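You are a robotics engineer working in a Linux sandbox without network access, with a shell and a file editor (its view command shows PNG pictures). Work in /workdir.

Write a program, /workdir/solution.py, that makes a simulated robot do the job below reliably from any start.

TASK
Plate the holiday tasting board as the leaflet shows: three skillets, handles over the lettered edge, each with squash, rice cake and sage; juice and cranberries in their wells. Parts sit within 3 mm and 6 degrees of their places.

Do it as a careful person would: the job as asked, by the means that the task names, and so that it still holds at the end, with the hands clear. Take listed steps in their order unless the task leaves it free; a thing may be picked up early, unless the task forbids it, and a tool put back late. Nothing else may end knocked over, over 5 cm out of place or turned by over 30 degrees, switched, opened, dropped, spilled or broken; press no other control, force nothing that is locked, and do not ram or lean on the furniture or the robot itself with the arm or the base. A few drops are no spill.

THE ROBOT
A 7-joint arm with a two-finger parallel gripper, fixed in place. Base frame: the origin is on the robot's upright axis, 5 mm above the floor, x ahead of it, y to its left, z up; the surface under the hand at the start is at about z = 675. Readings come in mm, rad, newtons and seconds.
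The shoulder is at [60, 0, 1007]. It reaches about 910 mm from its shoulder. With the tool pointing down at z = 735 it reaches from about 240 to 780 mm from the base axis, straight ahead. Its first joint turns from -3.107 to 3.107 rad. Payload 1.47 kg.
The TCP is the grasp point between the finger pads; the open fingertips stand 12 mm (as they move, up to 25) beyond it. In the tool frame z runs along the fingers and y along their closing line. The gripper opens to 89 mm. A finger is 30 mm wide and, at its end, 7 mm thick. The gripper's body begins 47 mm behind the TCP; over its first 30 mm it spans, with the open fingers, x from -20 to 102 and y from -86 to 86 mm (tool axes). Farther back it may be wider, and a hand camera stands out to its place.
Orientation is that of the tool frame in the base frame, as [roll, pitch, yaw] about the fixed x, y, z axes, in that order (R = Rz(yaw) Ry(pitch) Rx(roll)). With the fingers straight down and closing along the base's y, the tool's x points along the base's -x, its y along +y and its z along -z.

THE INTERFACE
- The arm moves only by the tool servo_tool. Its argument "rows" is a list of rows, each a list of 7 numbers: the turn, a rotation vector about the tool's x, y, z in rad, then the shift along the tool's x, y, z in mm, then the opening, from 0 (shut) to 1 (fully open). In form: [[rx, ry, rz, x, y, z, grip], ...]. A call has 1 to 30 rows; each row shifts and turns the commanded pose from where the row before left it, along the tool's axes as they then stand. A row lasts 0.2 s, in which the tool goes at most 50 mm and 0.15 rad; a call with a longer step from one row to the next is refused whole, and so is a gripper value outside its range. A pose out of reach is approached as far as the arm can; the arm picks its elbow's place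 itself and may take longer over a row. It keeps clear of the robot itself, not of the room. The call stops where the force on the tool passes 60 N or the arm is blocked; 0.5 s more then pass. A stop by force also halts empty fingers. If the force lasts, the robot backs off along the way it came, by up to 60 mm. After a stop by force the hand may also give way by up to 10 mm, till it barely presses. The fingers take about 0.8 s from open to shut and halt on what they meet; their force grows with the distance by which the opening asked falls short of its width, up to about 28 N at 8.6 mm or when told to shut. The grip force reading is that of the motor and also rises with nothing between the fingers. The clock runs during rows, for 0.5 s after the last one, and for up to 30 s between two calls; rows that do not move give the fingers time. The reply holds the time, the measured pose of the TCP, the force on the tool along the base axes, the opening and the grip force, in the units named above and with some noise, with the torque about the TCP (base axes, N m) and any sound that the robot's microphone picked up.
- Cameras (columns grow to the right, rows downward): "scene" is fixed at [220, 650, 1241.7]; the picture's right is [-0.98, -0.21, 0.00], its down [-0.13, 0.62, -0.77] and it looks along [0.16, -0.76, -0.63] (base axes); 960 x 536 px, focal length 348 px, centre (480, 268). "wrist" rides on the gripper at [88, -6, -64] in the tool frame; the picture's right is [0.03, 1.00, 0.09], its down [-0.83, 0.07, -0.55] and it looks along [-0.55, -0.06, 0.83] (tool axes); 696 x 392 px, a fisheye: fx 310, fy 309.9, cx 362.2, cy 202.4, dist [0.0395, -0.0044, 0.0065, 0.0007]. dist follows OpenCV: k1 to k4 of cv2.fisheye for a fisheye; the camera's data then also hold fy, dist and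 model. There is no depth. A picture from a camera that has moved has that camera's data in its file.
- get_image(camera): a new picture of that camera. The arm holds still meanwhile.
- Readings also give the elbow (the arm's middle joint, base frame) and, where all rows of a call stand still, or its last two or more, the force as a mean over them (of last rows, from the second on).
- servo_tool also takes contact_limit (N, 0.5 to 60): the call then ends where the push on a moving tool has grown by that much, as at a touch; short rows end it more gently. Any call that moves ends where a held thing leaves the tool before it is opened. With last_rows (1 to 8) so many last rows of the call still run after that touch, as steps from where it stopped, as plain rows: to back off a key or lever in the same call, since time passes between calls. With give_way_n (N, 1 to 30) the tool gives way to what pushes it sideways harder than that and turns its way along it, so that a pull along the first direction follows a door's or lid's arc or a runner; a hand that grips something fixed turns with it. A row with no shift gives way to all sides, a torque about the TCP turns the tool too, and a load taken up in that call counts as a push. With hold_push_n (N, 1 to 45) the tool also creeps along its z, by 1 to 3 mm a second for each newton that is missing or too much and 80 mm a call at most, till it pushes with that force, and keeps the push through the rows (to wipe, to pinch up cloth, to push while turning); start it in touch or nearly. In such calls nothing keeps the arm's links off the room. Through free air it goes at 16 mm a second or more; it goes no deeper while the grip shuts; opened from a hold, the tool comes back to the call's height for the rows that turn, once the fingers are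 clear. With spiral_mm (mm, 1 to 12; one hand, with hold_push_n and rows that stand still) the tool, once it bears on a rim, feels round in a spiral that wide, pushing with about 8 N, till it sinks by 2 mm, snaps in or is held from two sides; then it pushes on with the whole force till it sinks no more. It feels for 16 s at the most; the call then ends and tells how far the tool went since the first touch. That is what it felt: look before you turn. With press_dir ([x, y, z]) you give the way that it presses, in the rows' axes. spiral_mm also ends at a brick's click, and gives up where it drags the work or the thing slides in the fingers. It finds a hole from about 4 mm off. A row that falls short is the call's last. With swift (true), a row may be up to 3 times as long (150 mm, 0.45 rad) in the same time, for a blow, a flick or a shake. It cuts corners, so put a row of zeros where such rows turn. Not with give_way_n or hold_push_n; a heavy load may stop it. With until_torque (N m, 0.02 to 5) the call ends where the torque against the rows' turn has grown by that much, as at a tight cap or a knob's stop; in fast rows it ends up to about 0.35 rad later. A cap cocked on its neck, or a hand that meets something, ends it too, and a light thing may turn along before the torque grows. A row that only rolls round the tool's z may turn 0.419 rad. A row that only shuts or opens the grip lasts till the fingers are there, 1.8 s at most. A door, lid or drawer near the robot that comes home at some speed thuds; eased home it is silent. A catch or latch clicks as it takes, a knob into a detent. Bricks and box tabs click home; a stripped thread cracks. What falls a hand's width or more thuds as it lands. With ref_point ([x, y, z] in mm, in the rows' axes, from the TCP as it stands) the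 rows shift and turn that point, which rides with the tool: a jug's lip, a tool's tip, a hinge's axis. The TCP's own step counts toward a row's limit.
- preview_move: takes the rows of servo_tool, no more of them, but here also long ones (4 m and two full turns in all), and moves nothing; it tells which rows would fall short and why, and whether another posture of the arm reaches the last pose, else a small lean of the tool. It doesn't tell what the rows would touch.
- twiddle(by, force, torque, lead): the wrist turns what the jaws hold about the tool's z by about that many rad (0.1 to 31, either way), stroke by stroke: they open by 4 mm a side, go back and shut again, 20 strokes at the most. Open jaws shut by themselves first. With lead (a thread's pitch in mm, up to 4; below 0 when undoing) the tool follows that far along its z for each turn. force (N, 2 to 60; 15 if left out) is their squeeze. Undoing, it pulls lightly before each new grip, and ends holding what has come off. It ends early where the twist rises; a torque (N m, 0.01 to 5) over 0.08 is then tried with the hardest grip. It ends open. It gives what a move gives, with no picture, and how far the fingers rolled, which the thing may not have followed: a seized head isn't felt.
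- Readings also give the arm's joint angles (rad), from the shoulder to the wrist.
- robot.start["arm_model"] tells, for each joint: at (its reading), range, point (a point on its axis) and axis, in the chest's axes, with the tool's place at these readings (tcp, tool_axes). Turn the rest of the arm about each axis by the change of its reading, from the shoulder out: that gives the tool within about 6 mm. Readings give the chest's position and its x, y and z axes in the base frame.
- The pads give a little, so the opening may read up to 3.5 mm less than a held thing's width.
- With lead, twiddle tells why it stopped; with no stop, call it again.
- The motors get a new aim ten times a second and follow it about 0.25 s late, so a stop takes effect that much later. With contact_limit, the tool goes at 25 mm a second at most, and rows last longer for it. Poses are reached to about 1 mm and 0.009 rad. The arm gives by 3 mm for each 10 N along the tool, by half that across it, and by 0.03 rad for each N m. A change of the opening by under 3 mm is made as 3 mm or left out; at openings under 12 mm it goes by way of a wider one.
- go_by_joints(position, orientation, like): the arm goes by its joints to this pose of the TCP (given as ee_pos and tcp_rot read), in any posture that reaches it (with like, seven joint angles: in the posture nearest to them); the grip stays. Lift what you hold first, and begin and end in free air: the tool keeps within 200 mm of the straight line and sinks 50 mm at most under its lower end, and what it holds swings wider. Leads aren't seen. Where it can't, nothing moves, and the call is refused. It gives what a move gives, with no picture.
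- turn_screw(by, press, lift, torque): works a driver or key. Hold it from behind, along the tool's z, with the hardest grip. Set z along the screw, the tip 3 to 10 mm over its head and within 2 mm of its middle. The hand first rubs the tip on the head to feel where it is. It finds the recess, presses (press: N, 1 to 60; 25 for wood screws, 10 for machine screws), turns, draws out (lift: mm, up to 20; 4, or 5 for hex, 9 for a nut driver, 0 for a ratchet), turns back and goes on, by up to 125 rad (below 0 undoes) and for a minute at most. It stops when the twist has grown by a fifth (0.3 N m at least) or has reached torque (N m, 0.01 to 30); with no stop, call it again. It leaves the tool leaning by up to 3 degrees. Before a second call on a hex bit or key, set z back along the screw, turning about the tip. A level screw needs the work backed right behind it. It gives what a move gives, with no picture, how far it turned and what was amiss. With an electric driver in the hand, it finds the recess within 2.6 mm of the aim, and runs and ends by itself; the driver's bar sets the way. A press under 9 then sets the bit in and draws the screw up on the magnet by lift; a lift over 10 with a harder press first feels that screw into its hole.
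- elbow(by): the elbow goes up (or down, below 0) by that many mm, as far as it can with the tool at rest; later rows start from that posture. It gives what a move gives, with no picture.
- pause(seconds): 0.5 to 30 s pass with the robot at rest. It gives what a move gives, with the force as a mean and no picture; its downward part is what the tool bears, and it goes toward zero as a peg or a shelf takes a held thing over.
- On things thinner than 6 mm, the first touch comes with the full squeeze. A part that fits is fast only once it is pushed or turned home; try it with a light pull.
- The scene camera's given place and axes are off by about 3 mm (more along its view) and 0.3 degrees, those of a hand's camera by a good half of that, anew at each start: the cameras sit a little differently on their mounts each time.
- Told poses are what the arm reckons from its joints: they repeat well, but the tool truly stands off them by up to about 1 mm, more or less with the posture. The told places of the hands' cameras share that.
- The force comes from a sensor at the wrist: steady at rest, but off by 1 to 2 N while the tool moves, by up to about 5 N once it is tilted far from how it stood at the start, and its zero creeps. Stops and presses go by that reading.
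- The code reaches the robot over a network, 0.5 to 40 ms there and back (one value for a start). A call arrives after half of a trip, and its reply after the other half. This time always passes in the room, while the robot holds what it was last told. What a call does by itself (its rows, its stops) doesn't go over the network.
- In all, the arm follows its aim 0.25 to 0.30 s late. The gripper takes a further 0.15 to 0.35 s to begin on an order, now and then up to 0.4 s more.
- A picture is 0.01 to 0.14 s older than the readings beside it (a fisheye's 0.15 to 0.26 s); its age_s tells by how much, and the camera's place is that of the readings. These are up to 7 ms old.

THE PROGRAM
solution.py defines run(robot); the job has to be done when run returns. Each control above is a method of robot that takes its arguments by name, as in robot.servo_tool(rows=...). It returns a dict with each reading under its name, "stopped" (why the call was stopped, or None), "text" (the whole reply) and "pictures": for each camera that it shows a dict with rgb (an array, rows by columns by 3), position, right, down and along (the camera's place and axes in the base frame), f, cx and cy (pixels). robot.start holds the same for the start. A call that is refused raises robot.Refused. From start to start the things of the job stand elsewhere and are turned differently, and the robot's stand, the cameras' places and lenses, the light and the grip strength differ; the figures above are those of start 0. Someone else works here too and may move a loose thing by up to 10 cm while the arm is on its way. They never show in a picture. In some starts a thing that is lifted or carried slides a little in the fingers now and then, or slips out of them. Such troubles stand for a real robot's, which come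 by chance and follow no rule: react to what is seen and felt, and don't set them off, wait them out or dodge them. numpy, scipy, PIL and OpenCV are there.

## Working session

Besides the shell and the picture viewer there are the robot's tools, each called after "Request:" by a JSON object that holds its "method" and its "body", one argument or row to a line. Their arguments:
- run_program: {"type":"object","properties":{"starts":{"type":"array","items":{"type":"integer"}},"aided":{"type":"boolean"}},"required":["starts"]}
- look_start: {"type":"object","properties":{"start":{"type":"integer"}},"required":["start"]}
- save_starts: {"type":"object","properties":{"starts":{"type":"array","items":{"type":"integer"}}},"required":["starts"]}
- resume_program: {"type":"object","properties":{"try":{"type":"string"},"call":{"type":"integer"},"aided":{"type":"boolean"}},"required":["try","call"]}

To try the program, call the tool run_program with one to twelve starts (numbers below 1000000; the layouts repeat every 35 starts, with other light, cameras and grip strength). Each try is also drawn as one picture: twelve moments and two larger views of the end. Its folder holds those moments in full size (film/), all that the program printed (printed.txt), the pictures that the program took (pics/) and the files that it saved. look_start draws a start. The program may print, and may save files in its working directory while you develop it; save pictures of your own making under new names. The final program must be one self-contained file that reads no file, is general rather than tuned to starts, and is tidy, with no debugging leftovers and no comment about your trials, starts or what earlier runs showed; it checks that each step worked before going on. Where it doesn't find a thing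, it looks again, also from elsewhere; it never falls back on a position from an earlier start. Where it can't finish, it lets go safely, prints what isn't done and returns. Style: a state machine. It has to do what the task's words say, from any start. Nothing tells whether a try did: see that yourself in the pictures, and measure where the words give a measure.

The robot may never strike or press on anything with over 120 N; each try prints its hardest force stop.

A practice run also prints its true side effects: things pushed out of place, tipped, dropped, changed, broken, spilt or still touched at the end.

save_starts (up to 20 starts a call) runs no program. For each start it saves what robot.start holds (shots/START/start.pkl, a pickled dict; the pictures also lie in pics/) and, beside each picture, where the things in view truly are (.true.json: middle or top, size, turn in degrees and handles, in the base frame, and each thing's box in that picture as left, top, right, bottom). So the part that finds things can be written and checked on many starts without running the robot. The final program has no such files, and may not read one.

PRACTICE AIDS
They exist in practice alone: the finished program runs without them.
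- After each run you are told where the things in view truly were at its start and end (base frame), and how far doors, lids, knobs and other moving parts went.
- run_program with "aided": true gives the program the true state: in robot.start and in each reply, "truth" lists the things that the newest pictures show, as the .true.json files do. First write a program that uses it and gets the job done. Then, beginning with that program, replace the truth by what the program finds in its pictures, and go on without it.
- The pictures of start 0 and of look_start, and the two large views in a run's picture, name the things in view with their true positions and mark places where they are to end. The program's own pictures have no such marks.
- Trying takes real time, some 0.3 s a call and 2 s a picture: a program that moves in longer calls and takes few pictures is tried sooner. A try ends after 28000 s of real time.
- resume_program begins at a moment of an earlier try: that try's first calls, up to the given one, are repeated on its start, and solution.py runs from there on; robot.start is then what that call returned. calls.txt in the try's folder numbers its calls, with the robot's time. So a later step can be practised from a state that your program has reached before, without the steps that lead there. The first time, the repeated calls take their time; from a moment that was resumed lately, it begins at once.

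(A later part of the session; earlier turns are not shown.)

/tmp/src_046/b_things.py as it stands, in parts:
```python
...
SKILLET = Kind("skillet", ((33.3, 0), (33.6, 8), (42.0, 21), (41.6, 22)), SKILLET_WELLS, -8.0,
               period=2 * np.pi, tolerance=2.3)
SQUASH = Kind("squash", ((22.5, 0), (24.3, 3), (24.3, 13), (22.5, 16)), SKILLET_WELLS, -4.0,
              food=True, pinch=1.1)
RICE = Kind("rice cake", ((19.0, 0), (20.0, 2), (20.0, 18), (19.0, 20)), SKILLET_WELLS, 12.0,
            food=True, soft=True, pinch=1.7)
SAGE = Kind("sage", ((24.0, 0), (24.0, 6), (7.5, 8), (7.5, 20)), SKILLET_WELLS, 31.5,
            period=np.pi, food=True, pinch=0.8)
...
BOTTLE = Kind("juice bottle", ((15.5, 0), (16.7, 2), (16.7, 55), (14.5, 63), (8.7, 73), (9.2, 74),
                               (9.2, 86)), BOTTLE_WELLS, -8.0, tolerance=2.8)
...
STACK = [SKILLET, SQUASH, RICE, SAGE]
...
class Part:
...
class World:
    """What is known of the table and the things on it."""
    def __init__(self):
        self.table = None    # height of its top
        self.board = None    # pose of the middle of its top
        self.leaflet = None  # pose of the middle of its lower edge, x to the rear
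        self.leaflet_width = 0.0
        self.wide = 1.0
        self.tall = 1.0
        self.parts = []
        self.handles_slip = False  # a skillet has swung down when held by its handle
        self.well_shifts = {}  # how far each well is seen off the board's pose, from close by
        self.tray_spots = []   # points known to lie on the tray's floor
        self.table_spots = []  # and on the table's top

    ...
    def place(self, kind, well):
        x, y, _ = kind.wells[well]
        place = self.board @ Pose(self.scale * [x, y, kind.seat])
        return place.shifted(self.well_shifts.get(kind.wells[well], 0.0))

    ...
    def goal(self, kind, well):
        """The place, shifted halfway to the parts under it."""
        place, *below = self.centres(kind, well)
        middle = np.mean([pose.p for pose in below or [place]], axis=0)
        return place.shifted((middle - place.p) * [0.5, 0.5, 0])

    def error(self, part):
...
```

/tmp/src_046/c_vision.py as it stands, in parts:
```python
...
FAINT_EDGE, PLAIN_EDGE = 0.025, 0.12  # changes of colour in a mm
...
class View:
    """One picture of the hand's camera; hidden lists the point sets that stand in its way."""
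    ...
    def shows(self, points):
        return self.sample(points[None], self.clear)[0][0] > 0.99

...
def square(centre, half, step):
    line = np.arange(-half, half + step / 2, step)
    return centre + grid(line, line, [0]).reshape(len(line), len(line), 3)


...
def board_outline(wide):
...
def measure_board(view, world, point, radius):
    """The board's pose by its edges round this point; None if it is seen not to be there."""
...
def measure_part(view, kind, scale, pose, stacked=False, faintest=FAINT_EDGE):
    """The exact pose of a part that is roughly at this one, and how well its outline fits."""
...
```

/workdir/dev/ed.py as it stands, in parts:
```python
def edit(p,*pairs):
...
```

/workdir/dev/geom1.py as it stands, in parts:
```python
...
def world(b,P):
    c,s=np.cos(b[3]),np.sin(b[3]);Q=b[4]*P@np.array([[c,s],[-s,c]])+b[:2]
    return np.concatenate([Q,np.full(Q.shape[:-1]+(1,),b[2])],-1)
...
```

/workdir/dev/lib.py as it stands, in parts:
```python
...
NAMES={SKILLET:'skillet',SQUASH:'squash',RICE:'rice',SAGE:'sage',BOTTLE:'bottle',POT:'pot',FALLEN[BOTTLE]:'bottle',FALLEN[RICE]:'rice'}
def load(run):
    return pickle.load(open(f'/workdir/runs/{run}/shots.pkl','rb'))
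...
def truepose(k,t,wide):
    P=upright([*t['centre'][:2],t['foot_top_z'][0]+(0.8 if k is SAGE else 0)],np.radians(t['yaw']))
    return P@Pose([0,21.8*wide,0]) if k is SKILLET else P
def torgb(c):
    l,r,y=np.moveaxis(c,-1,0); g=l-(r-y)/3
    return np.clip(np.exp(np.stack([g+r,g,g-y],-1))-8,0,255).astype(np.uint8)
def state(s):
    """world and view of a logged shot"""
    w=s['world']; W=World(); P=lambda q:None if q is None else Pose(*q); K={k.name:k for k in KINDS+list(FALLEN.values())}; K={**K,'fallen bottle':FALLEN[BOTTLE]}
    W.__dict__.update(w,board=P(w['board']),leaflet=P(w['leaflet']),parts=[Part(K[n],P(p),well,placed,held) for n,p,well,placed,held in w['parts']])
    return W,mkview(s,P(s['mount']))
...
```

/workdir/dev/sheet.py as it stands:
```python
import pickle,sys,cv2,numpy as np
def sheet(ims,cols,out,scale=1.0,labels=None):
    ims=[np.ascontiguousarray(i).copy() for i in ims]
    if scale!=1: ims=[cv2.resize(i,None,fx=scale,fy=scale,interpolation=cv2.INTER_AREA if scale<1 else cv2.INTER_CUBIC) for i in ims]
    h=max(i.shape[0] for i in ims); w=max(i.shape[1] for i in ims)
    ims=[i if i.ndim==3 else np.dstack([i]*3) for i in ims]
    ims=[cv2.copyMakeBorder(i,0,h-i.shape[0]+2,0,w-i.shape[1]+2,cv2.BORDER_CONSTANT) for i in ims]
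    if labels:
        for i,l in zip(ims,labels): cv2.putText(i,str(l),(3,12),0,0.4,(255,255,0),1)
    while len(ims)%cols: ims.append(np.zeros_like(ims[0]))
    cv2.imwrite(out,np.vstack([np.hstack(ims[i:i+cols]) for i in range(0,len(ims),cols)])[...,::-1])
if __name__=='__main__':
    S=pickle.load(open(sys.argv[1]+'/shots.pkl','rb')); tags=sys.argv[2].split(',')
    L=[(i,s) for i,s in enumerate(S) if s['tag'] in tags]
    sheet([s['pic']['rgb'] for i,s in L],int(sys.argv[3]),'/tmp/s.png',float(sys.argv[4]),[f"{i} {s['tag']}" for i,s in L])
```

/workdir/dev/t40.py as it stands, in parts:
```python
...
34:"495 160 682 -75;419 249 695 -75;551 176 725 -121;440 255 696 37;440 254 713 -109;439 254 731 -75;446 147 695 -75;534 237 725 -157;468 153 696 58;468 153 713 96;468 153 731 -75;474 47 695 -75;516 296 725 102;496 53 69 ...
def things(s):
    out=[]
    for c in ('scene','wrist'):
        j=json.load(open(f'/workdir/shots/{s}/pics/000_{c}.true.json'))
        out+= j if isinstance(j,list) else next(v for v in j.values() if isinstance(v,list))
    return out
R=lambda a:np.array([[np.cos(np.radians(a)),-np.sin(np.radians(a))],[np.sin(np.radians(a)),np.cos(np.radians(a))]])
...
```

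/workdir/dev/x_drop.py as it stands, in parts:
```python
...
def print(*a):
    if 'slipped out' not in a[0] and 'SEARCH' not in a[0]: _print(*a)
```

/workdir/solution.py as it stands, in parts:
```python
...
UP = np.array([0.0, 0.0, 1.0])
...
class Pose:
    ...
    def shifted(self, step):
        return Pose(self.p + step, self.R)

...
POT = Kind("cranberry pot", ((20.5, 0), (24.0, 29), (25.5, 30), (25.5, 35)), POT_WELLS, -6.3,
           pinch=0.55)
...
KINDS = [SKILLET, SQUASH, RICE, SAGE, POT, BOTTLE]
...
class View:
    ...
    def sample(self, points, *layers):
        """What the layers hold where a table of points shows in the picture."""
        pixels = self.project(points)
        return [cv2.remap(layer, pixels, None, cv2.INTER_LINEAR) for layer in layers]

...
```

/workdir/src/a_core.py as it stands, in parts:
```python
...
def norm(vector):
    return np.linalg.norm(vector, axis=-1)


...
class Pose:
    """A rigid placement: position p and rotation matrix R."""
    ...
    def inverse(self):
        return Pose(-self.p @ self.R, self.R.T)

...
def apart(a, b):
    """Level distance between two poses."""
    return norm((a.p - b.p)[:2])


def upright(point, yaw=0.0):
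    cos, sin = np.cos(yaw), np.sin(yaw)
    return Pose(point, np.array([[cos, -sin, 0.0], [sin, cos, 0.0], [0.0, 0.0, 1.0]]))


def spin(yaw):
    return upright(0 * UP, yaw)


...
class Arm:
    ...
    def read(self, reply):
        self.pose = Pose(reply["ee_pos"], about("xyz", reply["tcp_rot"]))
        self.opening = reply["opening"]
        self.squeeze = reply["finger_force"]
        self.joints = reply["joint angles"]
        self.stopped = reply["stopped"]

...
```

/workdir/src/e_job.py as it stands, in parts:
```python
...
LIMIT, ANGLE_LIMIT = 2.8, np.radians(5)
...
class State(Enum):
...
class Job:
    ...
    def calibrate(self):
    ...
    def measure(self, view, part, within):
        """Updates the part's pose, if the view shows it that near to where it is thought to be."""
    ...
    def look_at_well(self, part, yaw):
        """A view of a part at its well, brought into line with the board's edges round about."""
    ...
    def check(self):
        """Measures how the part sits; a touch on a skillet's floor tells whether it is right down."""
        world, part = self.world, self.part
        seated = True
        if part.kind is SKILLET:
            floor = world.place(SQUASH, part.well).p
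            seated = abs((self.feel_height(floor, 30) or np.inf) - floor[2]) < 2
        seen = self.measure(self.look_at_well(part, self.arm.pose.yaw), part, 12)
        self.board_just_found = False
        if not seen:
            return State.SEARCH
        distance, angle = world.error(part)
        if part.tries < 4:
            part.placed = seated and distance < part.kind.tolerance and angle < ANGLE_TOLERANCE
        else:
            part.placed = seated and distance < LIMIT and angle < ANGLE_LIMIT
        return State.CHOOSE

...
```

```bash
cd /workdir; python3 - <<'EOF'
import re
s=open('src/c_vision.py').read()
blocks=re.split(r'\n(?=def |class |@)',s)
for b in blocks:
    if re.match(r'(class View|def calibrate|def measure_board|def measure_part|def fit_outline|def board_outline|def part_outline)',b): print(b)
EOF
```

```text
class View:
    """One picture of the hand's camera; hidden lists the point sets that stand in its way."""

    def __init__(self, picture, mount, hidden):
        axes = np.column_stack([picture["right"], picture["down"], picture["along"]])
        self.told = Pose(picture["position"], Rotation.from_matrix(axes).as_matrix())
        self.pose = self.told @ mount
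        self.focal = np.float32([picture["f"], picture["fy"]])
        self.centre = np.float32([picture["cx"], picture["cy"]])
        self.lens = np.float32([*picture["dist"][::-1], 1.0])
        r, g, b = cv2.split(np.log(blur(picture["rgb"], 0.7) + 8))
        self.colour = cv2.merge([(r + g + b) / 3, r - g, g - b])
        self.clear = np.zeros_like(r)
        rim = np.sin(FIELD_OF_VIEW) * circle(48) + np.cos(FIELD_OF_VIEW) * UP
        for points, value in [(self.pose @ rim, 1.0)] + [(points, 0.0) for points in hidden]:
            cv2.fillConvexPoly(self.clear, cv2.convexHull(np.int32(self.project(points))), value)
        self.clear = cv2.erode(self.clear, np.ones((9, 9)))

    def project(self, points):
        ray = np.float32(points - self.pose.p) @ np.float32(self.pose.R)
        aside = np.hypot(ray[..., 0], ray[..., 1]) + 1e-6
        angle = np.minimum(np.arctan2(aside, ray[..., 2]), 1.3)
        stretch = angle * np.polyval(self.lens, angle ** 2) / aside
        return self.centre + self.focal * ray[..., :2] * stretch[..., None]

    def sample(self, points, *layers):
        """What the layers hold where a table of points shows in the picture."""
        pixels = self.project(points)
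        return [cv2.remap(layer, pixels, None, cv2.INTER_LINEAR) for layer in layers]

    def shows(self, points):
        return self.sample(points[None], self.clear)[0][0] > 0.99

    @cached_property
    def grain(self):
        detail = blur(self.colour[..., 0], 1.0) - blur(self.colour[..., 0], 4.0)
        return self.clear * detail / np.sqrt(blur(detail ** 2, 6.0) + 0.01 ** 2)


def board_outline(wide):
    outlines = [ring_outline([x, y, 0], r, round(2 * r), LIGHTER) for x, y, r in WELLS]
    x, y = BOARD_HALF
    for side in (1, -1):
        outlines.append(line_outline(side * np.array([(15 - x, -y), (x - 15, -y)]), 0, 5))
        outlines.append(line_outline(side * np.array([(x, 15 - y), (x, y - 15)]), 0, 5))
    return scaled(outlines, wide)


def part_outline(kind, scale, eye=1e6 * UP, change=ANY_CHANGE):
    """The edges that a part shows to an eye at this place of the part's own frame."""
    if kind is SAGE:
        return scaled([tongue_outline(length * np.array(SAGE_LEAF), i * np.pi / 2, SAGE_LEAF_HEIGHT, 1.5)
                       for i, length in enumerate(2 * SAGE_LEAF_LENGTHS)], scale)
    if kind.standing:
        side = [((z - kind.radius) * scale[2], r * scale[0])
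                for r, z in [(0, 0), *kind.standing.profile, (0, kind.standing.height)]]
        return tongue_outline(side, 0.0, kind.height / 2 * scale[0], 2.5)
    radii, heights = np.array(kind.profile[-2:] if kind is BOTTLE else kind.profile).T
    eye, normals = eye / scale, circle(60)
    widest = ((radii - (normals @ eye)[:, None]) / (eye[2] - heights)).argmax(axis=1)
    points = radii[widest, None] * normals + heights[widest, None] * UP
    outlines = [Outline(points, normals, np.tile(change, (len(points), 1)))]
    if kind is SKILLET:
        outlines.append(tongue_outline(SKILLET_HANDLE, -np.pi / 2, 20.5, 2.0))
    if kind is POT:
        outlines.append(ring_outline(kind.height * UP, POT_WINDOW))
    return scaled(outlines, scale)


def fit_outline(view, outline, pose, *, reach=3.5, uneven=0.0, faintest=FAINT_EDGE, fewest=40,
                true_size=False, turn=spin):
    """Shifts and turns the pose till the outline lies on the view's edges.

    Returns the pose, and the share of the outline's visible points, counted as fewest at least,
    that then lie on an edge.
    """
    def moved(x):
        return pose @ Pose([x[0], x[1], 0]) @ turn(x[2] / 50)

    def misfits(x):
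        return misfit(view.pose, outline.at(moved(x)), *traced) - (0 if true_size else x[3])

    x = np.zeros(4)
    for within in (reach, 2.0, 1.5):
        traced = trace(view, outline.at(moved(x)), max(within, 1.5 + uneven), faintest)
        x = least_squares(lambda x: np.r_[misfits(x), [0.1, 0.1, 0.1, 1.0] * x], x,
                          loss="cauchy", f_scale=within / 4 + 1.5 * uneven).x
    visible = view.shows(moved(x) @ outline.points).sum()
    return moved(x), (np.abs(misfits(x)) < 0.7 + 0.6 * uneven).sum() / max(visible, fewest)


def measure_board(view, world, point, radius):
    """The board's pose by its edges round this point; None if it is seen not to be there."""
    outline = bare_board_outline(view, world, point, radius)
    if view.shows(world.board @ outline.points).sum() < 15:
        return world.board
    frame = Pose(point, world.board.R)
    from_frame = frame.inverse() @ world.board
    seen, share = fit_outline(view, outline.at(from_frame), frame, reach=2.0, fewest=15, true_size=True)
    return seen @ from_frame if share > 0.45 and apart(seen, frame) < 3 else None


def calibrate(views, board, wide, height_known):
    """Fits the board's pose and size, and how the camera sits on its mount, to the board's edges.

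    Also returns the median misfit in the view that fits worst.
    """
    unit = board_outline(1.0)
    stiffness = np.r_[0, 0, 1e3 * height_known, 0, 0, np.full(6, 0.1), 1, 1]

    def unpack(x):
        return (upright(board.p + x[:3] * [1, 1, not height_known], board.yaw + x[3] / 150),
                wide + x[4] / 150, Pose(x[5:8], Rotation.from_rotvec(x[8:11] / 500).as_matrix()))

    def misfits(x):
        pose, size, mount = unpack(x)
        outline = scaled([unit], size).at(pose)
        growth = np.where(unit.changes.any(axis=1), x[11], x[12])
        return [misfit(view.told @ mount, outline, found, rays) - growth[found]
                for view, (found, rays) in zip(views, traces)]

    x = np.zeros(13)
    for reach in (8.0, 5.0, 3.0, 2.0, 1.5):
        pose, size, _ = unpack(x)
        traces = [trace(view, scaled([unit], size).at(pose), reach) for view in views]
        x = least_squares(lambda x: np.concatenate(misfits(x) + [stiffness * x]), x,
                          loss="cauchy", f_scale=reach / 5).x
        for view in views:
            view.pose = view.told @ unpack(x)[2]
    return (*unpack(x), max(np.median(np.abs(np.r_[values, 9.0])) for values in misfits(x)))


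def measure_part(view, kind, scale, pose, stacked=False, faintest=FAINT_EDGE):
    """The exact pose of a part that is roughly at this one, and how well its outline fits."""
    fits, slanting = [], apart(view.pose, pose) > (view.pose.p - pose.p)[2]
    for turn in (0, np.pi / 2) if kind is SAGE else (0,):
        guess = pose @ spin(turn)
        outline = part_outline(kind, scale, guess.inverse() @ view.pose.p,
                               LESS_BLUE if stacked and kind is RICE else ANY_CHANGE)
        fits.append(fit_outline(view, outline, guess, uneven=1.0 * (slanting or kind in (SQUASH, RICE)),
                                faintest=faintest, turn=spin if kind.period else lambda _: Pose()))
    return max(fits, key=lambda fit: fit[1])
```

```bash
cd /workdir/dev; cat > t41.py <<'EOF'
import json,io,contextlib
with contextlib.redirect_stdout(io.StringIO()):
    from t40 import D,things
from lib import *
def views(run):
    out=[]
    for f in sorted(glob.glob(f'/workdir/runs/{run}/pics/*_wrist.png'),key=lambda f:int(f.split('/')[-1].split('_')[0])):
        j=json.load(open(f[:-3]+'json')); j['rgb']=cv2.imread(f)[...,::-1].copy(); v=View(j,Pose(),[]); v.n=f.split('/')[-1][:3]; v.clear[265:,230:500]=0; out.append(v)
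    return out
for s in [int(a) for a in sys.argv[1:]] or D:
    A=np.array([r.split() for r in D[s].split(';')],float); b=[x for x in things(s) if 'board' in x['name']][0]
    V=views(f'047_start{s}'); B0=upright([*A[0,:2],b['foot_top_z'][1]],np.radians(A[0,3])); w0=max(b['size'][:2])/320; tall=[x for x in things(s) if 'bottle' in x['name']][0]['size'][2]/86
    use=[v for v in V[1:14] if v.shows(B0@board_outline(w0).points).mean()>0.5 and norm((v.pose.p-B0.p)[:2])<250]
    B,w,mount,worst=calibrate(use,B0,w0,True)
    for v in V: v.pose=v.told@mount
    W=World(); W.board=Pose(B0.p+np.clip(B.p-B0.p,-.5,.5),B.R); W.wide=w; W.tall=tall
    out=[]
    for k,kind in enumerate([SKILLET,BOTTLE,SQUASH,RICE,SAGE]):
        e=[]
        for q in A[1+k::5]:
            P=upright(q[:3],np.radians(q[3]))@Pose([0,21.8*w*(kind is SKILLET),0])
            e.append(min((apart(P,W.place(kind,i)),i) for i in range(3)))
        out.append(kind.name[:5]+' '+' '.join('%.1f'%x for x,_ in sorted(e,key=lambda x:x[1])))
    print(s,'yaw %.2f (told %d)'%(np.degrees(B.yaw),A[0,3]),(B.p-B0.p)[:2],'len %.1f/%d'%(320*w,320*w0),'|',' | '.join(out))
    if len(sys.argv)>1:
        W.board=B; W.parts=[Part(k,W.place(k,i),i,True) for k in STACK for i in range(3)]
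        for i in range(3):
          for kind in (SKILLET,SQUASH,RICE):
            g=W.place(kind,i); L=[]
            for v in V:
                if apart(v.pose,g)<0.62*(v.pose.p-g.p)[2]<200:
                    p,share=measure_part(v,kind,W.scale,g,True,faintest=PLAIN_EDGE if kind is not RICE else FAINT_EDGE); sb=measure_board(v,W,g.p,140)
                    if share>0.8 and sb is not None and sb is not B: L.append((p.p-sb@B.inverse()@g.p)[:2])
            if L: print('   ',i,kind.name,len(L),'views',np.median(L,0),'-> %.1f'%norm(np.median(L,0)),'sd',np.std(L,0))
EOF
python3 t41.py; python3 t41.py 28 31
```

```text
25 yaw -89.73 (told -90) [0.33 1.21] len 329.2/329 | skill 1.4 0.4 0.7 | juice 0.9 0.9 1.0 | squas 0.3 0.8 0.6 | rice  0.7 0.6 1.1 | sage 1.3 0.6 0.4
26 yaw -37.80 (told -38) [-0.1   1.22] len 338.3/338 | skill 0.4 1.1 0.6 | juice 0.0 1.2 0.6 | squas 0.5 0.3 1.0 | rice  0.5 1.3 0.0 | sage 1.5 1.1 1.0
27 yaw -95.43 (told -95) [0.18 0.72] len 317.8/317 | skill 1.0 0.9 1.3 | juice 0.8 1.3 1.3 | squas 1.0 0.5 1.3 | rice  1.3 1.2 1.3 | sage 2.2 1.2 2.3
28 yaw -80.40 (told -81) [0.77 0.13] len 359.3/359 | skill 1.2 1.3 1.0 | juice 1.8 0.7 0.8 | squas 0.9 0.5 1.1 | rice  1.0 1.0 1.7 | sage 1.8 0.5 1.1
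29 yaw -20.22 (told -20) [-3.54  2.89] len 330.8/331 | skill 0.6 1.5 1.5 | juice 1.7 1.1 0.6 | squas 1.5 1.6 1.6 | rice  2.6 1.5 1.8 | sage 1.5 2.5 1.6
30 yaw 174.14 (told 174) [0.27 1.33] len 332.1/332 | skill 1.4 1.3 1.5 | juice 0.6 0.6 1.0 | squas 1.5 1.0 1.8 | rice  0.6 1.9 0.8 | sage 0.6 1.0 1.8
31 yaw 98.80 (told 99) [-0.06  0.55] len 303.9/304 | skill 1.6 1.4 1.2 | juice 1.4 1.0 2.4 | squas 1.3 0.9 0.9 | rice  0.8 1.0 2.7 | sage 1.3 1.0 0.7
32 yaw 104.83 (told 105) [0.14 0.55] len 319.5/319 | skill 0.8 1.3 1.4 | juice 1.3 1.1 0.7 | squas 0.3 1.4 1.4 | rice  0.8 1.4 2.1 | sage 0.3 0.4 1.1
33 yaw -67.35 (told -67) [-0.99 -1.08] len 309.8/310 | skill 1.0 0.2 1.1 | juice 1.9 1.6 2.2 | squas 2.4 1.8 1.8 | rice  1.7 1.1 1.5 | sage 0.6 0.5 1.5
34 yaw -74.95 (told -75) [ 1.   -1.19] len 326.2/326 | skill 2.3 0.8 1.2 | juice 1.9 2.4 2.2 | squas 2.7 0.9 1.7 | rice  1.8 0.9 2.5 | sage 2.5 0.9 1.7
28 yaw -80.40 (told -81) [0.77 0.13] len 359.3/359 | skill 1.2 1.3 1.0 | juice 1.8 0.7 0.8 | squas 0.9 0.5 1.1 | rice  1.0 1.0 1.7 | sage 1.8 0.5 1.1
    0 skillet 12 views [-0.43 -0.17] -> 0.5 sd [0.43 0.63]
    0 squash 9 views [-1.07  0.26] -> 1.1 sd [0.35 1.55]
    0 rice cake 3 views [ 0.59 -0.51] -> 0.8 sd [0.38 0.11]
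    1 skillet 20 views [-0.2   0.41] -> 0.5 sd [0.45 0.87]
    1 squash 8 views [-0.73  0.4 ] -> 0.8 sd [0.9  1.06]
    1 rice cake 6 views [ 0.52 -0.25] -> 0.6 sd [0.25 0.57]
    2 skillet 15 views [0.94 1.09] -> 1.4 sd [0.34 0.69]
    2 squash 5 views [0.3  0.69] -> 0.7 sd [0.36 0.92]
    2 rice cake 2 views [ 1.55 -0.21] -> 1.6 sd [0.18 0.14]
31 yaw 98.80 (told 99) [-0.06  0.55] len 303.9/304 | skill 1.6 1.4 1.2 | juice 1.4 1.0 2.4 | squas 1.3 0.9 0.9 | rice  0.8 1.0 2.7 | sage 1.3 1.0 0.7
    0 skillet 18 views [0.36 0.36] -> 0.5 sd [0.55 0.41]
    0 squash 7 views [0.29 0.07] -> 0.3 sd [0.71 0.54]
    0 rice cake 4 views [-0.58  0.18] -> 0.6 sd [0.34 0.29]
    1 skillet 24 views [-0.15  0.89] -> 0.9 sd [0.44 0.7 ]
    1 squash 8 views [0.33 1.51] -> 1.5 sd [0.76 1.02]
    1 rice cake 6 views [-0.51  0.5 ] -> 0.7 sd [0.16 0.42]
    2 skillet 14 views [0.07 0.77] -> 0.8 sd [0.43 0.34]
    2 squash 5 views [0.34 1.1 ] -> 1.1 sd [0.22 0.62]
    2 rice cake 6 views [1.68 1.18] -> 2.1 sd [0.32 0.73]
```

```bash
cd /workdir/dev
cat > t42.py <<'EOF'
import sys; sys.argv=sys.argv[:1]
src=open('t41.py').read(); exec(src[:src.index('for s in [int')])
strips=[]
for s in D:
    A=np.array([r.split() for r in D[s].split(';')],float); b=[x for x in things(s) if 'board' in x['name']][0]
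    V=views(f'047_start{s}'); B0=upright([*A[0,:2],b['foot_top_z'][1]],np.radians(A[0,3])); w0=max(b['size'][:2])/320; tall=[x for x in things(s) if 'bottle' in x['name']][0]['size'][2]/86
    use=[v for v in V[1:19] if v.shows(B0@board_outline(w0).points).mean()>0.4 and norm((v.pose.p-B0.p)[:2])<250]
    B,w,mount,worst=calibrate(use,B0,w0,True)
    for v in V: v.pose=v.told@mount
    W=World(); W.board=B; W.wide=w; W.tall=tall; W.parts=[Part(k,W.place(k,i),i,True) for k in KINDS for i in range(len(k.wells))]
    g=W.place(POT,0); L=[]
    for v in V[-12:]:
        if apart(v.pose,g)<0.62*(v.pose.p-g.p)[2]:
            p,share=measure_part(v,POT,W.scale,g,True); sb=measure_board(v,W,g.p,140)
            if share>0.7 and sb is not None and sb is not B: L.append((p.p-sb@B.inverse()@g.p)[:2])
    print(s,'pot',len(L),'views %.1f mm'%norm(np.median(L,0)),'sd',np.std(L,0))
    row=[]
    for side in (-1,1):
        X,Z=np.meshgrid(-side*np.linspace(-160,160,640),np.linspace(4,-26,60)); P=B@(np.stack([X,0*X+90*side,Z],-1)*W.scale)
        def q(v):
            d=v.pose.p-P[30,320]; return v.shows(P[30,160:480]).mean()**4*side*(d@B.R[:,1])/norm(d)**2
        v=max(V,key=q); im=torgb(v.sample(P,v.colour)[0]).astype(float); row.append(np.clip(im*110/im.mean(),0,255).astype(np.uint8)[...,::-1])
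    t=np.hstack([np.zeros((60,50,3),np.uint8),row[0],np.zeros((60,12,3),np.uint8),row[1]]); cv2.putText(t,str(s),(4,38),0,0.9,(0,255,255),2); strips+=[t,0*t[:6]]
cv2.imwrite('/tmp/edges.png',np.vstack(strips))
EOF
python3 t42.py
python3 - <<'EOF'
s=open('t40.py').read(); a=s.index('D={'); b=s.index('def things')
D='''D={
143:"487 -75 676 9;496 -127 689 10;479 -19 718 115;389 -122 690 174;388 -121 706 -124;390 -121 724 10;599 -109 689 9;353 -40 718 -120;596 -88 690 85;493 -105 706 -73;492 -105 724 9;392 -144 689 10;416 -28 718 15;492 -105 690 175;596 -87 706 -79;595 -87 724 9",
144:"423 73 744 -84;364 167 757 -84;479 79 788 55;408 -30 758 158;386 169 775 2;387 168 794 -84;375 67 757 -84;472 139 788 -80;387 169 758 66;397 69 775 -31;397 69 794 -84;386 -32 757 -84;465 199 788 -87;397 68 758 125;408 -31 775 169;408 -32 794 -84",
145:"531 -6 811 84;576 -128 826 84;453 -137 861 -79;551 -124 827 -69;550 -125 847 -137;551 -125 868 -96;587 -13 826 84;469 1 861 -19;564 -10 827 36;575 105 847 -148;563 -10 868 -96;600 102 826 84;461 -69 861 176;576 105 827 61;564 -10 847 -69;576 104 868 -96",
146:"253 389 844 33;188 277 858 34;159 404 891 -81;173 298 859 -106;174 298 877 46;173 299 897 34;284 341 858 35;219 443 891 -58;270 362 859 163;270 362 877 28;271 363 897 33;381 406 858 34;101 365 891 -23;366 428 859 -28;367 427 877 132;368 427 897 33",
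147:"580 -120 761 -88;528 -234 774 -88;638 -51 802 75;545 -8 775 -76;546 -9 791 48;546 -9 808 -88;521 -10 774 -88;637 17 802 -36;550 -121 775 176;550 -121 791 119;549 -121 808 -88;525 -121 774 -89;641 -118 802 -179;552 -233 775 120;553 -233 791 103;552 -233 808 -88",
148:"567 163 823 -84;523 43 837 -84;629 170 869 155;523 274 838 -34;524 273 856 -169;524 273 876 -84;499 271 837 -84;614 307 869 -18;536 160 838 -163;537 159 856 157;536 158 876 -84;511 157 837 -84;623 239 869 -45;549 45 838 18;548 45 856 104;548 45 876 -84",
149:"528 102 741 -78;501 -5 754 -78;582 113 783 -97;482 195 755 -49;482 194 771 128;482 194 789 -79;460 190 754 -79;558 231 783 31;502 97 755 -162;502 96 771 -139;502 96 789 -78;480 92 754 -78;569 172 783 -108;522 -1 755 -31;521 -1 771 102;522 -1 789 -78",
151:"515 -75 671 -92;466 -74 684 -92;574 44 715 -61;491 26 685 102;490 26 703 75;491 28 722 -91;469 27 684 -92;570 -78 715 -25;489 -74 685 120;488 -74 703 140;489 -75 722 -92;462 -174 684 -92;572 -16 715 -108;485 -175 685 37;485 -174 703 63;484 -175 722 -92",
152:"436 128 674 -15;315 106 688 -15;452 188 719 112;322 129 689 -74;322 128 706 6;322 129 726 -16;421 77 688 -15;389 204 719 -94;534 70 689 -139;428 99 706 -169;429 99 726 -15;527 46 688 -15;325 221 719 -110;428 100 689 9;534 70 706 -41;535 70 726 -15",
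153:"439 -169 765 -113;432 -39 781 -112;552 -65 817 -7;456 -49 782 178;455 -49 803 -7;455 -50 825 -113;387 -147 781 -112;499 -193 817 45;366 -263 782 154;411 -156 803 139;410 -157 825 -112;343 -253 781 -113;526 -129 817 86;411 -156 782 19;365 -263 803 -55;366 -264 825 -113"}
'''
exec(s[:a]+D+s[b:])
EOF
cd ..; cmp solution.py runs/047_start34/solution.py && echo "solution.py = the tested file"; grep -nE "open\(|pickle|truth|imwrite|np\.load|time\.|TODO|debug|trial" solution.py; grep -niE "#.*(start|earlier|run )|\"\"\".*(start|earlier| run )" solution.py; python3 -m pyflakes solution.py 2>&1 | head -5
```

```text
25 pot 8 views 0.1 mm sd [0.41 0.41]
26 pot 4 views 0.3 mm sd [0.15 0.44]
27 pot 6 views 1.0 mm sd [0.21 0.35]
28 pot 3 views 0.6 mm sd [0.14 0.21]
29 pot 5 views 0.3 mm sd [0.19 0.29]
30 pot 6 views 1.9 mm sd [0.34 0.77]
31 pot 8 views 1.0 mm sd [0.33 0.68]
32 pot 5 views 0.9 mm sd [0.44 0.55]
33 pot 8 views 0.2 mm sd [0.52 0.4 ]
34 pot 6 views 0.4 mm sd [0.46 0.39]
143 worst 2.4 mm 1 deg | skillet 1.6 0.4 2.1 | bottle 1.1 1.9 0.4 | squash 2.4 1.3 1.6 | rice 1.2 2.2 0.9 | sage 2.4 1.6 0.1
144 worst 3.0 mm 0 deg | skillet 0.8 1.2 1.3 | bottle 1.5 0.8 0.3 | squash 1.9 2.1 2.5 | rice 1.3 1.8 2.3 | sage 2.7 1.8 3.0
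145 worst 2.0 mm 0 deg | skillet 2.0 1.1 1.2 | bottle 1.1 0.7 0.8 | squash 0.7 1.7 1.6 | rice 1.3 0.6 1.7 | sage 1.4 0.9 1.9
146 worst 3.1 mm 2 deg | skillet 1.8 1.1 1.4 | bottle 0.8 0.9 1.1 | squash 0.9 0.4 3.1 | rice 1.5 0.4 1.7 | sage 0.2 1.0 1.4
147 worst 1.7 mm 1 deg | skillet 1.6 0.8 0.7 | bottle 0.6 1.2 0.2 | squash 1.7 0.6 1.4 | rice 0.8 0.6 0.5 | sage 0.8 0.4 1.4
148 worst 1.7 mm 0 deg | skillet 0.3 0.4 0.3 | bottle 0.6 0.9 1.2 | squash 0.7 0.4 1.5 | rice 0.9 1.5 0.7 | sage 0.9 1.7 0.7
149 worst 1.9 mm 1 deg | skillet 0.7 0.5 0.4 | bottle 0.8 1.7 0.2 | squash 1.9 1.1 0.3 | rice 1.5 0.8 1.0 | sage 1.5 0.8 0.3
151 worst 1.9 mm 1 deg | skillet 0.7 0.5 0.3 | bottle 0.2 1.1 0.4 | squash 0.6 1.6 1.2 | rice 1.1 0.6 1.3 | sage 1.4 1.9 0.3
152 worst 2.1 mm 1 deg | skillet 1.7 1.4 2.1 | bottle 2.0 1.6 1.4 | squash 1.7 0.6 1.2 | rice 0.7 0.2 0.6 | sage 1.7 0.8 0.7
153 worst 1.8 mm 1 deg | skillet 1.5 0.4 1.6 | bottle 0.4 1.8 1.5 | squash 1.2 1.7 1.4 | rice 0.8 1.4 0.7 | sage 0.2 0.5 1.8
solution.py = the tested file
599:    """Along corners that run anticlockwise round the thing."""
1319:    """Waypoints round the base from start to goal, as low as the things in the way allow."""
python3.13: No module named pyflakes
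```

View /tmp/edges.png

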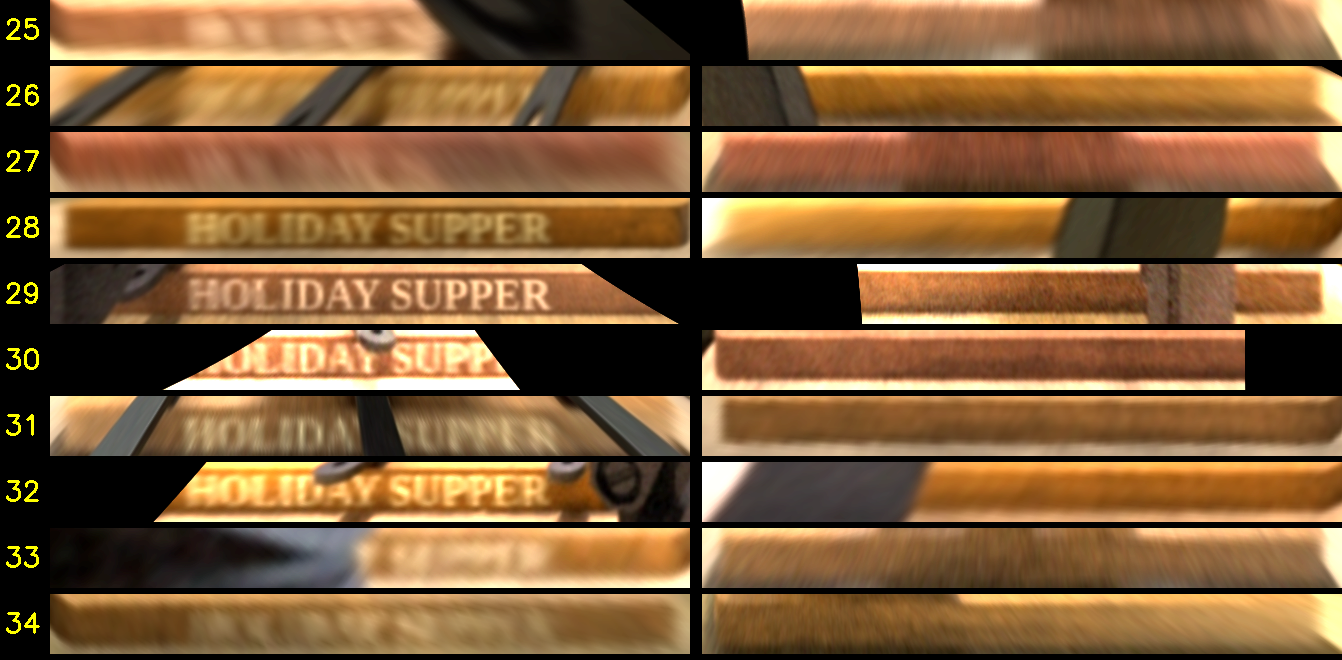

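```bash
cd /workdir/dev; python3 - <<'EOF'
import sys
src=open('t41.py').read(); i=src.index('for s in [int'); sys.argv=['x']; exec(src[:i])
D={144:"423 73 744 -84;364 167 757 -84;479 79 788 55;408 -30 758 158;386 169 775 2;387 168 794 -84;375 67 757 -84;472 139 788 -80;387 169 758 66;397 69 775 -31;397 69 794 -84;386 -32 757 -84;465 199 788 -87;397 68 758 125;408 -31 775 169;408 -32 794 -84",
146:"253 389 844 33;188 277 858 34;159 404 891 -81;173 298 859 -106;174 298 877 46;173 299 897 34;284 341 858 35;219 443 891 -58;270 362 859 163;270 362 877 28;271 363 897 33;381 406 858 34;101 365 891 -23;366 428 859 -28;367 427 877 132;368 427 897 33"}
sys.argv=['x','144','146']
exec(src[i:].replace('047_start','046_start').replace('V[1:14]','(V[13:26] if s==144 else V[1:14])'))
EOF
```

```text
144 yaw -83.42 (told -84) [-0.15  2.32] len 315.4/315 | skill 1.7 1.4 0.5 | juice 1.8 1.7 1.7 | squas 3.3 2.8 1.2 | rice  2.4 2.1 1.8 | sage 3.8 2.1 2.7
    0 skillet 17 views [ 1.37 -0.69] -> 1.5 sd [0.56 0.43]
    0 squash 5 views [ 1.26 -0.73] -> 1.5 sd [0.42 0.64]
    0 rice cake 4 views [ 0.4  -1.56] -> 1.6 sd [0.28 0.59]
    1 skillet 24 views [ 1.12 -0.55] -> 1.2 sd [0.2  0.61]
    1 squash 9 views [ 0.23 -1.65] -> 1.7 sd [0.35 0.95]
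    1 rice cake 10 views [ 0.38 -1.58] -> 1.6 sd [1.06 0.87]
    2 skillet 16 views [1.04 0.63] -> 1.2 sd [0.26 0.35]
    2 squash 11 views [ 0.4  -1.51] -> 1.6 sd [0.26 0.5 ]
    2 rice cake 3 views [ 0.9  -1.22] -> 1.5 sd [1.39 0.38]
146 yaw 33.51 (told 33) [-0.22  0.23] len 365.5/365 | skill 1.0 1.4 0.5 | juice 1.5 0.5 0.1 | squas 0.4 0.7 1.9 | rice  0.7 0.7 0.6 | sage 0.8 0.7 0.5
    0 skillet 12 views [0.38 0.41] -> 0.6 sd [0.52 0.2 ]
    0 squash 5 views [-0.32 -0.47] -> 0.6 sd [0.57 0.63]
    0 rice cake 2 views [0.48 0.16] -> 0.5 sd [0.1  0.33]
    1 skillet 17 views [-0.91 -0.58] -> 1.1 sd [0.6  0.28]
    1 squash 7 views [0.18 0.08] -> 0.2 sd [0.6  0.41]
    1 rice cake 8 views [-0.04 -0.57] -> 0.6 sd [0.76 1.06]
    2 skillet 14 views [-1.06  1.15] -> 1.6 sd [0.26 0.17]
    2 squash 4 views [-1.44  0.63] -> 1.6 sd [0.21 0.31]
    2 rice cake 4 views [-0.38  0.62] -> 0.7 sd [0.16 0.22]
```

```bash
cd /workdir/dev
cat > t43.py <<'EOF'
from lib import *
import re,os
rows=[]
for d in sorted(sum((glob.glob(f'/workdir/runs/{p}*') for p in sys.argv[1:]),[])):
    run=os.path.basename(d)
    if not os.path.exists(d+'/shots.pkl'): continue
    S=load(run); L=open(d+'/log.txt').read().split('\n'); W,_=state(S[-1])
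    for l in L:
        w=l.split()
        if l.startswith('CHECK'): shot=int(w[4])
        if l.startswith('SET_DOWN'): put=S[int(w[4])-1]
        if w[:1]==['RESULT'] and w[1] in('squash','rice','sage'):
            v=[np.array(x.split(),float)[:2] for x in re.findall(r'\[([^\]]*)\]',l)]
            s=S[shot]; Ws,_=state(s); p=Ws.parts[s['part']]; T=s['truth']
            b=[t for t in T if 'board' in t['name']][0]; wide=Ws.wide
            x,y,_=p.kind.wells[p.well]; g=upright([*b['centre'][:2],0],Ws.board.yaw)@Pose([x*wide,y*wide,0])
            q=min((truepose(p.kind,t,wide) for t in T if NAMES[p.kind] in t['name']),key=lambda q:apart(q,g))
            rows.append(dict(run=run,kind=w[1],well=p.well,m=v[0],t=(q.p-g.p)[:2],yaw=Pose(put['p'],put['R']).yaw,ok='True' in l))
pickle.dump(rows,open('/tmp/rows.pkl','wb'))
rows=[r for r in rows if norm(r['m'])<5]
rms=lambda a:np.sqrt(np.mean(np.square(a)))
print(len(rows),'placements in',len({r['run'] for r in rows}),'runs; per-axis rms (truth rounding adds 0.41)')
for k in('squash','rice','sage'):
    R=[r for r in rows if r['kind']==k]; m=np.array([r['m'] for r in R]); t=np.array([r['t'] for r in R])
    tf=lambda a:np.array([spin(r['yaw']).R[:2,:2].T@x for r,x in zip(R,a)])
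    print(k,len(R),'meas %.2f true %.2f diff %.2f slope %.2f'%(rms(m),rms(t),rms(t-m),(m*t).sum()/(m*m).sum()),'tool mean m',tf(m).mean(0),'t',tf(t).mean(0),'sd t',tf(t).std(0),'accepted max',np.sort(norm(t[[r['ok'] for r in R]]))[-4:])
for frame in('base','tool'):
  for same in(1,3):
    out=[]
    for prior in(0.5,1,2,4):
        e=[]
        for i,r in enumerate(rows):
            P=[p for p in rows[:i] if p['run']==r['run']]; wt=[1 if p['well']==r['well'] else 1/same for p in P]
            ms=[p['m'] if frame=='base' else spin(r['yaw']-p['yaw']).R[:2,:2]@p['m'] for p in P]
            e.append(r['t']-sum(a*b for a,b in zip(wt,ms))/(prior+sum(wt)))
        out.append('%.3f'%rms(e))
    print(frame,same,*out,'| now %.3f'%rms([r['t'] for r in rows]))
EOF
python3 t43.py 024 025 035 044
```

```text
348 placements in 36 runs; per-axis rms (truth rounding adds 0.41)
squash 117 meas 0.86 true 0.88 diff 0.48 slope 0.86 tool mean m [ 0.53 -0.04] t [0.58 0.11] sd t [0.84 0.71] accepted max [2.17 2.21 2.49 2.63]
rice 112 meas 0.63 true 0.74 diff 0.50 slope 0.88 tool mean m [ 0.23 -0.13] t [ 0.4  -0.07] sd t [0.7  0.66] accepted max [1.7  1.85 2.03 2.38]
sage 119 meas 0.72 true 0.91 diff 0.57 slope 0.99 tool mean m [0.29 0.16] t [ 0.6  -0.07] sd t [0.79 0.82] accepted max [2.03 2.07 2.12 2.21]
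base 1 0.748 0.742 0.742 0.751 | now 0.848
base 3 0.745 0.745 0.753 0.770 | now 0.848
tool 1 0.741 0.736 0.737 0.747 | now 0.848
tool 3 0.742 0.742 0.751 0.769 | now 0.848
```

```bash
cd /workdir/dev; python3 - <<'EOF'
from ed import edit
edit('src/b_things.py',('''        """The place, shifted halfway to the parts under it."""
''','''        """The place, shifted halfway to the parts under it, and against the misses so far."""
'''))
edit('src/b_things.py',('''        return place.shifted((middle - place.p) * [0.5, 0.5, 0])
''','''        return place.shifted(((middle - place.p) / 2 - np.mean(self.misses, axis=0)) * [1, 1, 0])
'''))
edit('src/b_things.py',('''        self.tray_spots = []   # points''','''        self.misses = [0 * UP]  # how far food is seen to lie from where the hand let go of it
        self.tray_spots = []   # points'''))
edit('src/e_job.py',('''        seen = self.measure(self.look_at_well(part, self.arm.pose.yaw), part, 12)
        self.board_just_found = False
        if not seen:
            return State.SEARCH
''','''        view = self.look_at_well(part, self.arm.pose.yaw)
        reckoned, self.board_just_found = part.pose, False
        if not self.measure(view, part, 12):
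            return State.SEARCH
        if part.kind.food and apart(part.pose, reckoned) < LIMIT:
            world.misses.append(part.pose.p - reckoned.p)
'''))
EOF
cd ..; grep -n "\.goal(" src/*.py; ./build.sh dev
```

```text
src/d_plan.py:208:        return same_poses(part.kind, world.goal(part.kind, well))
2085 solution.py
```

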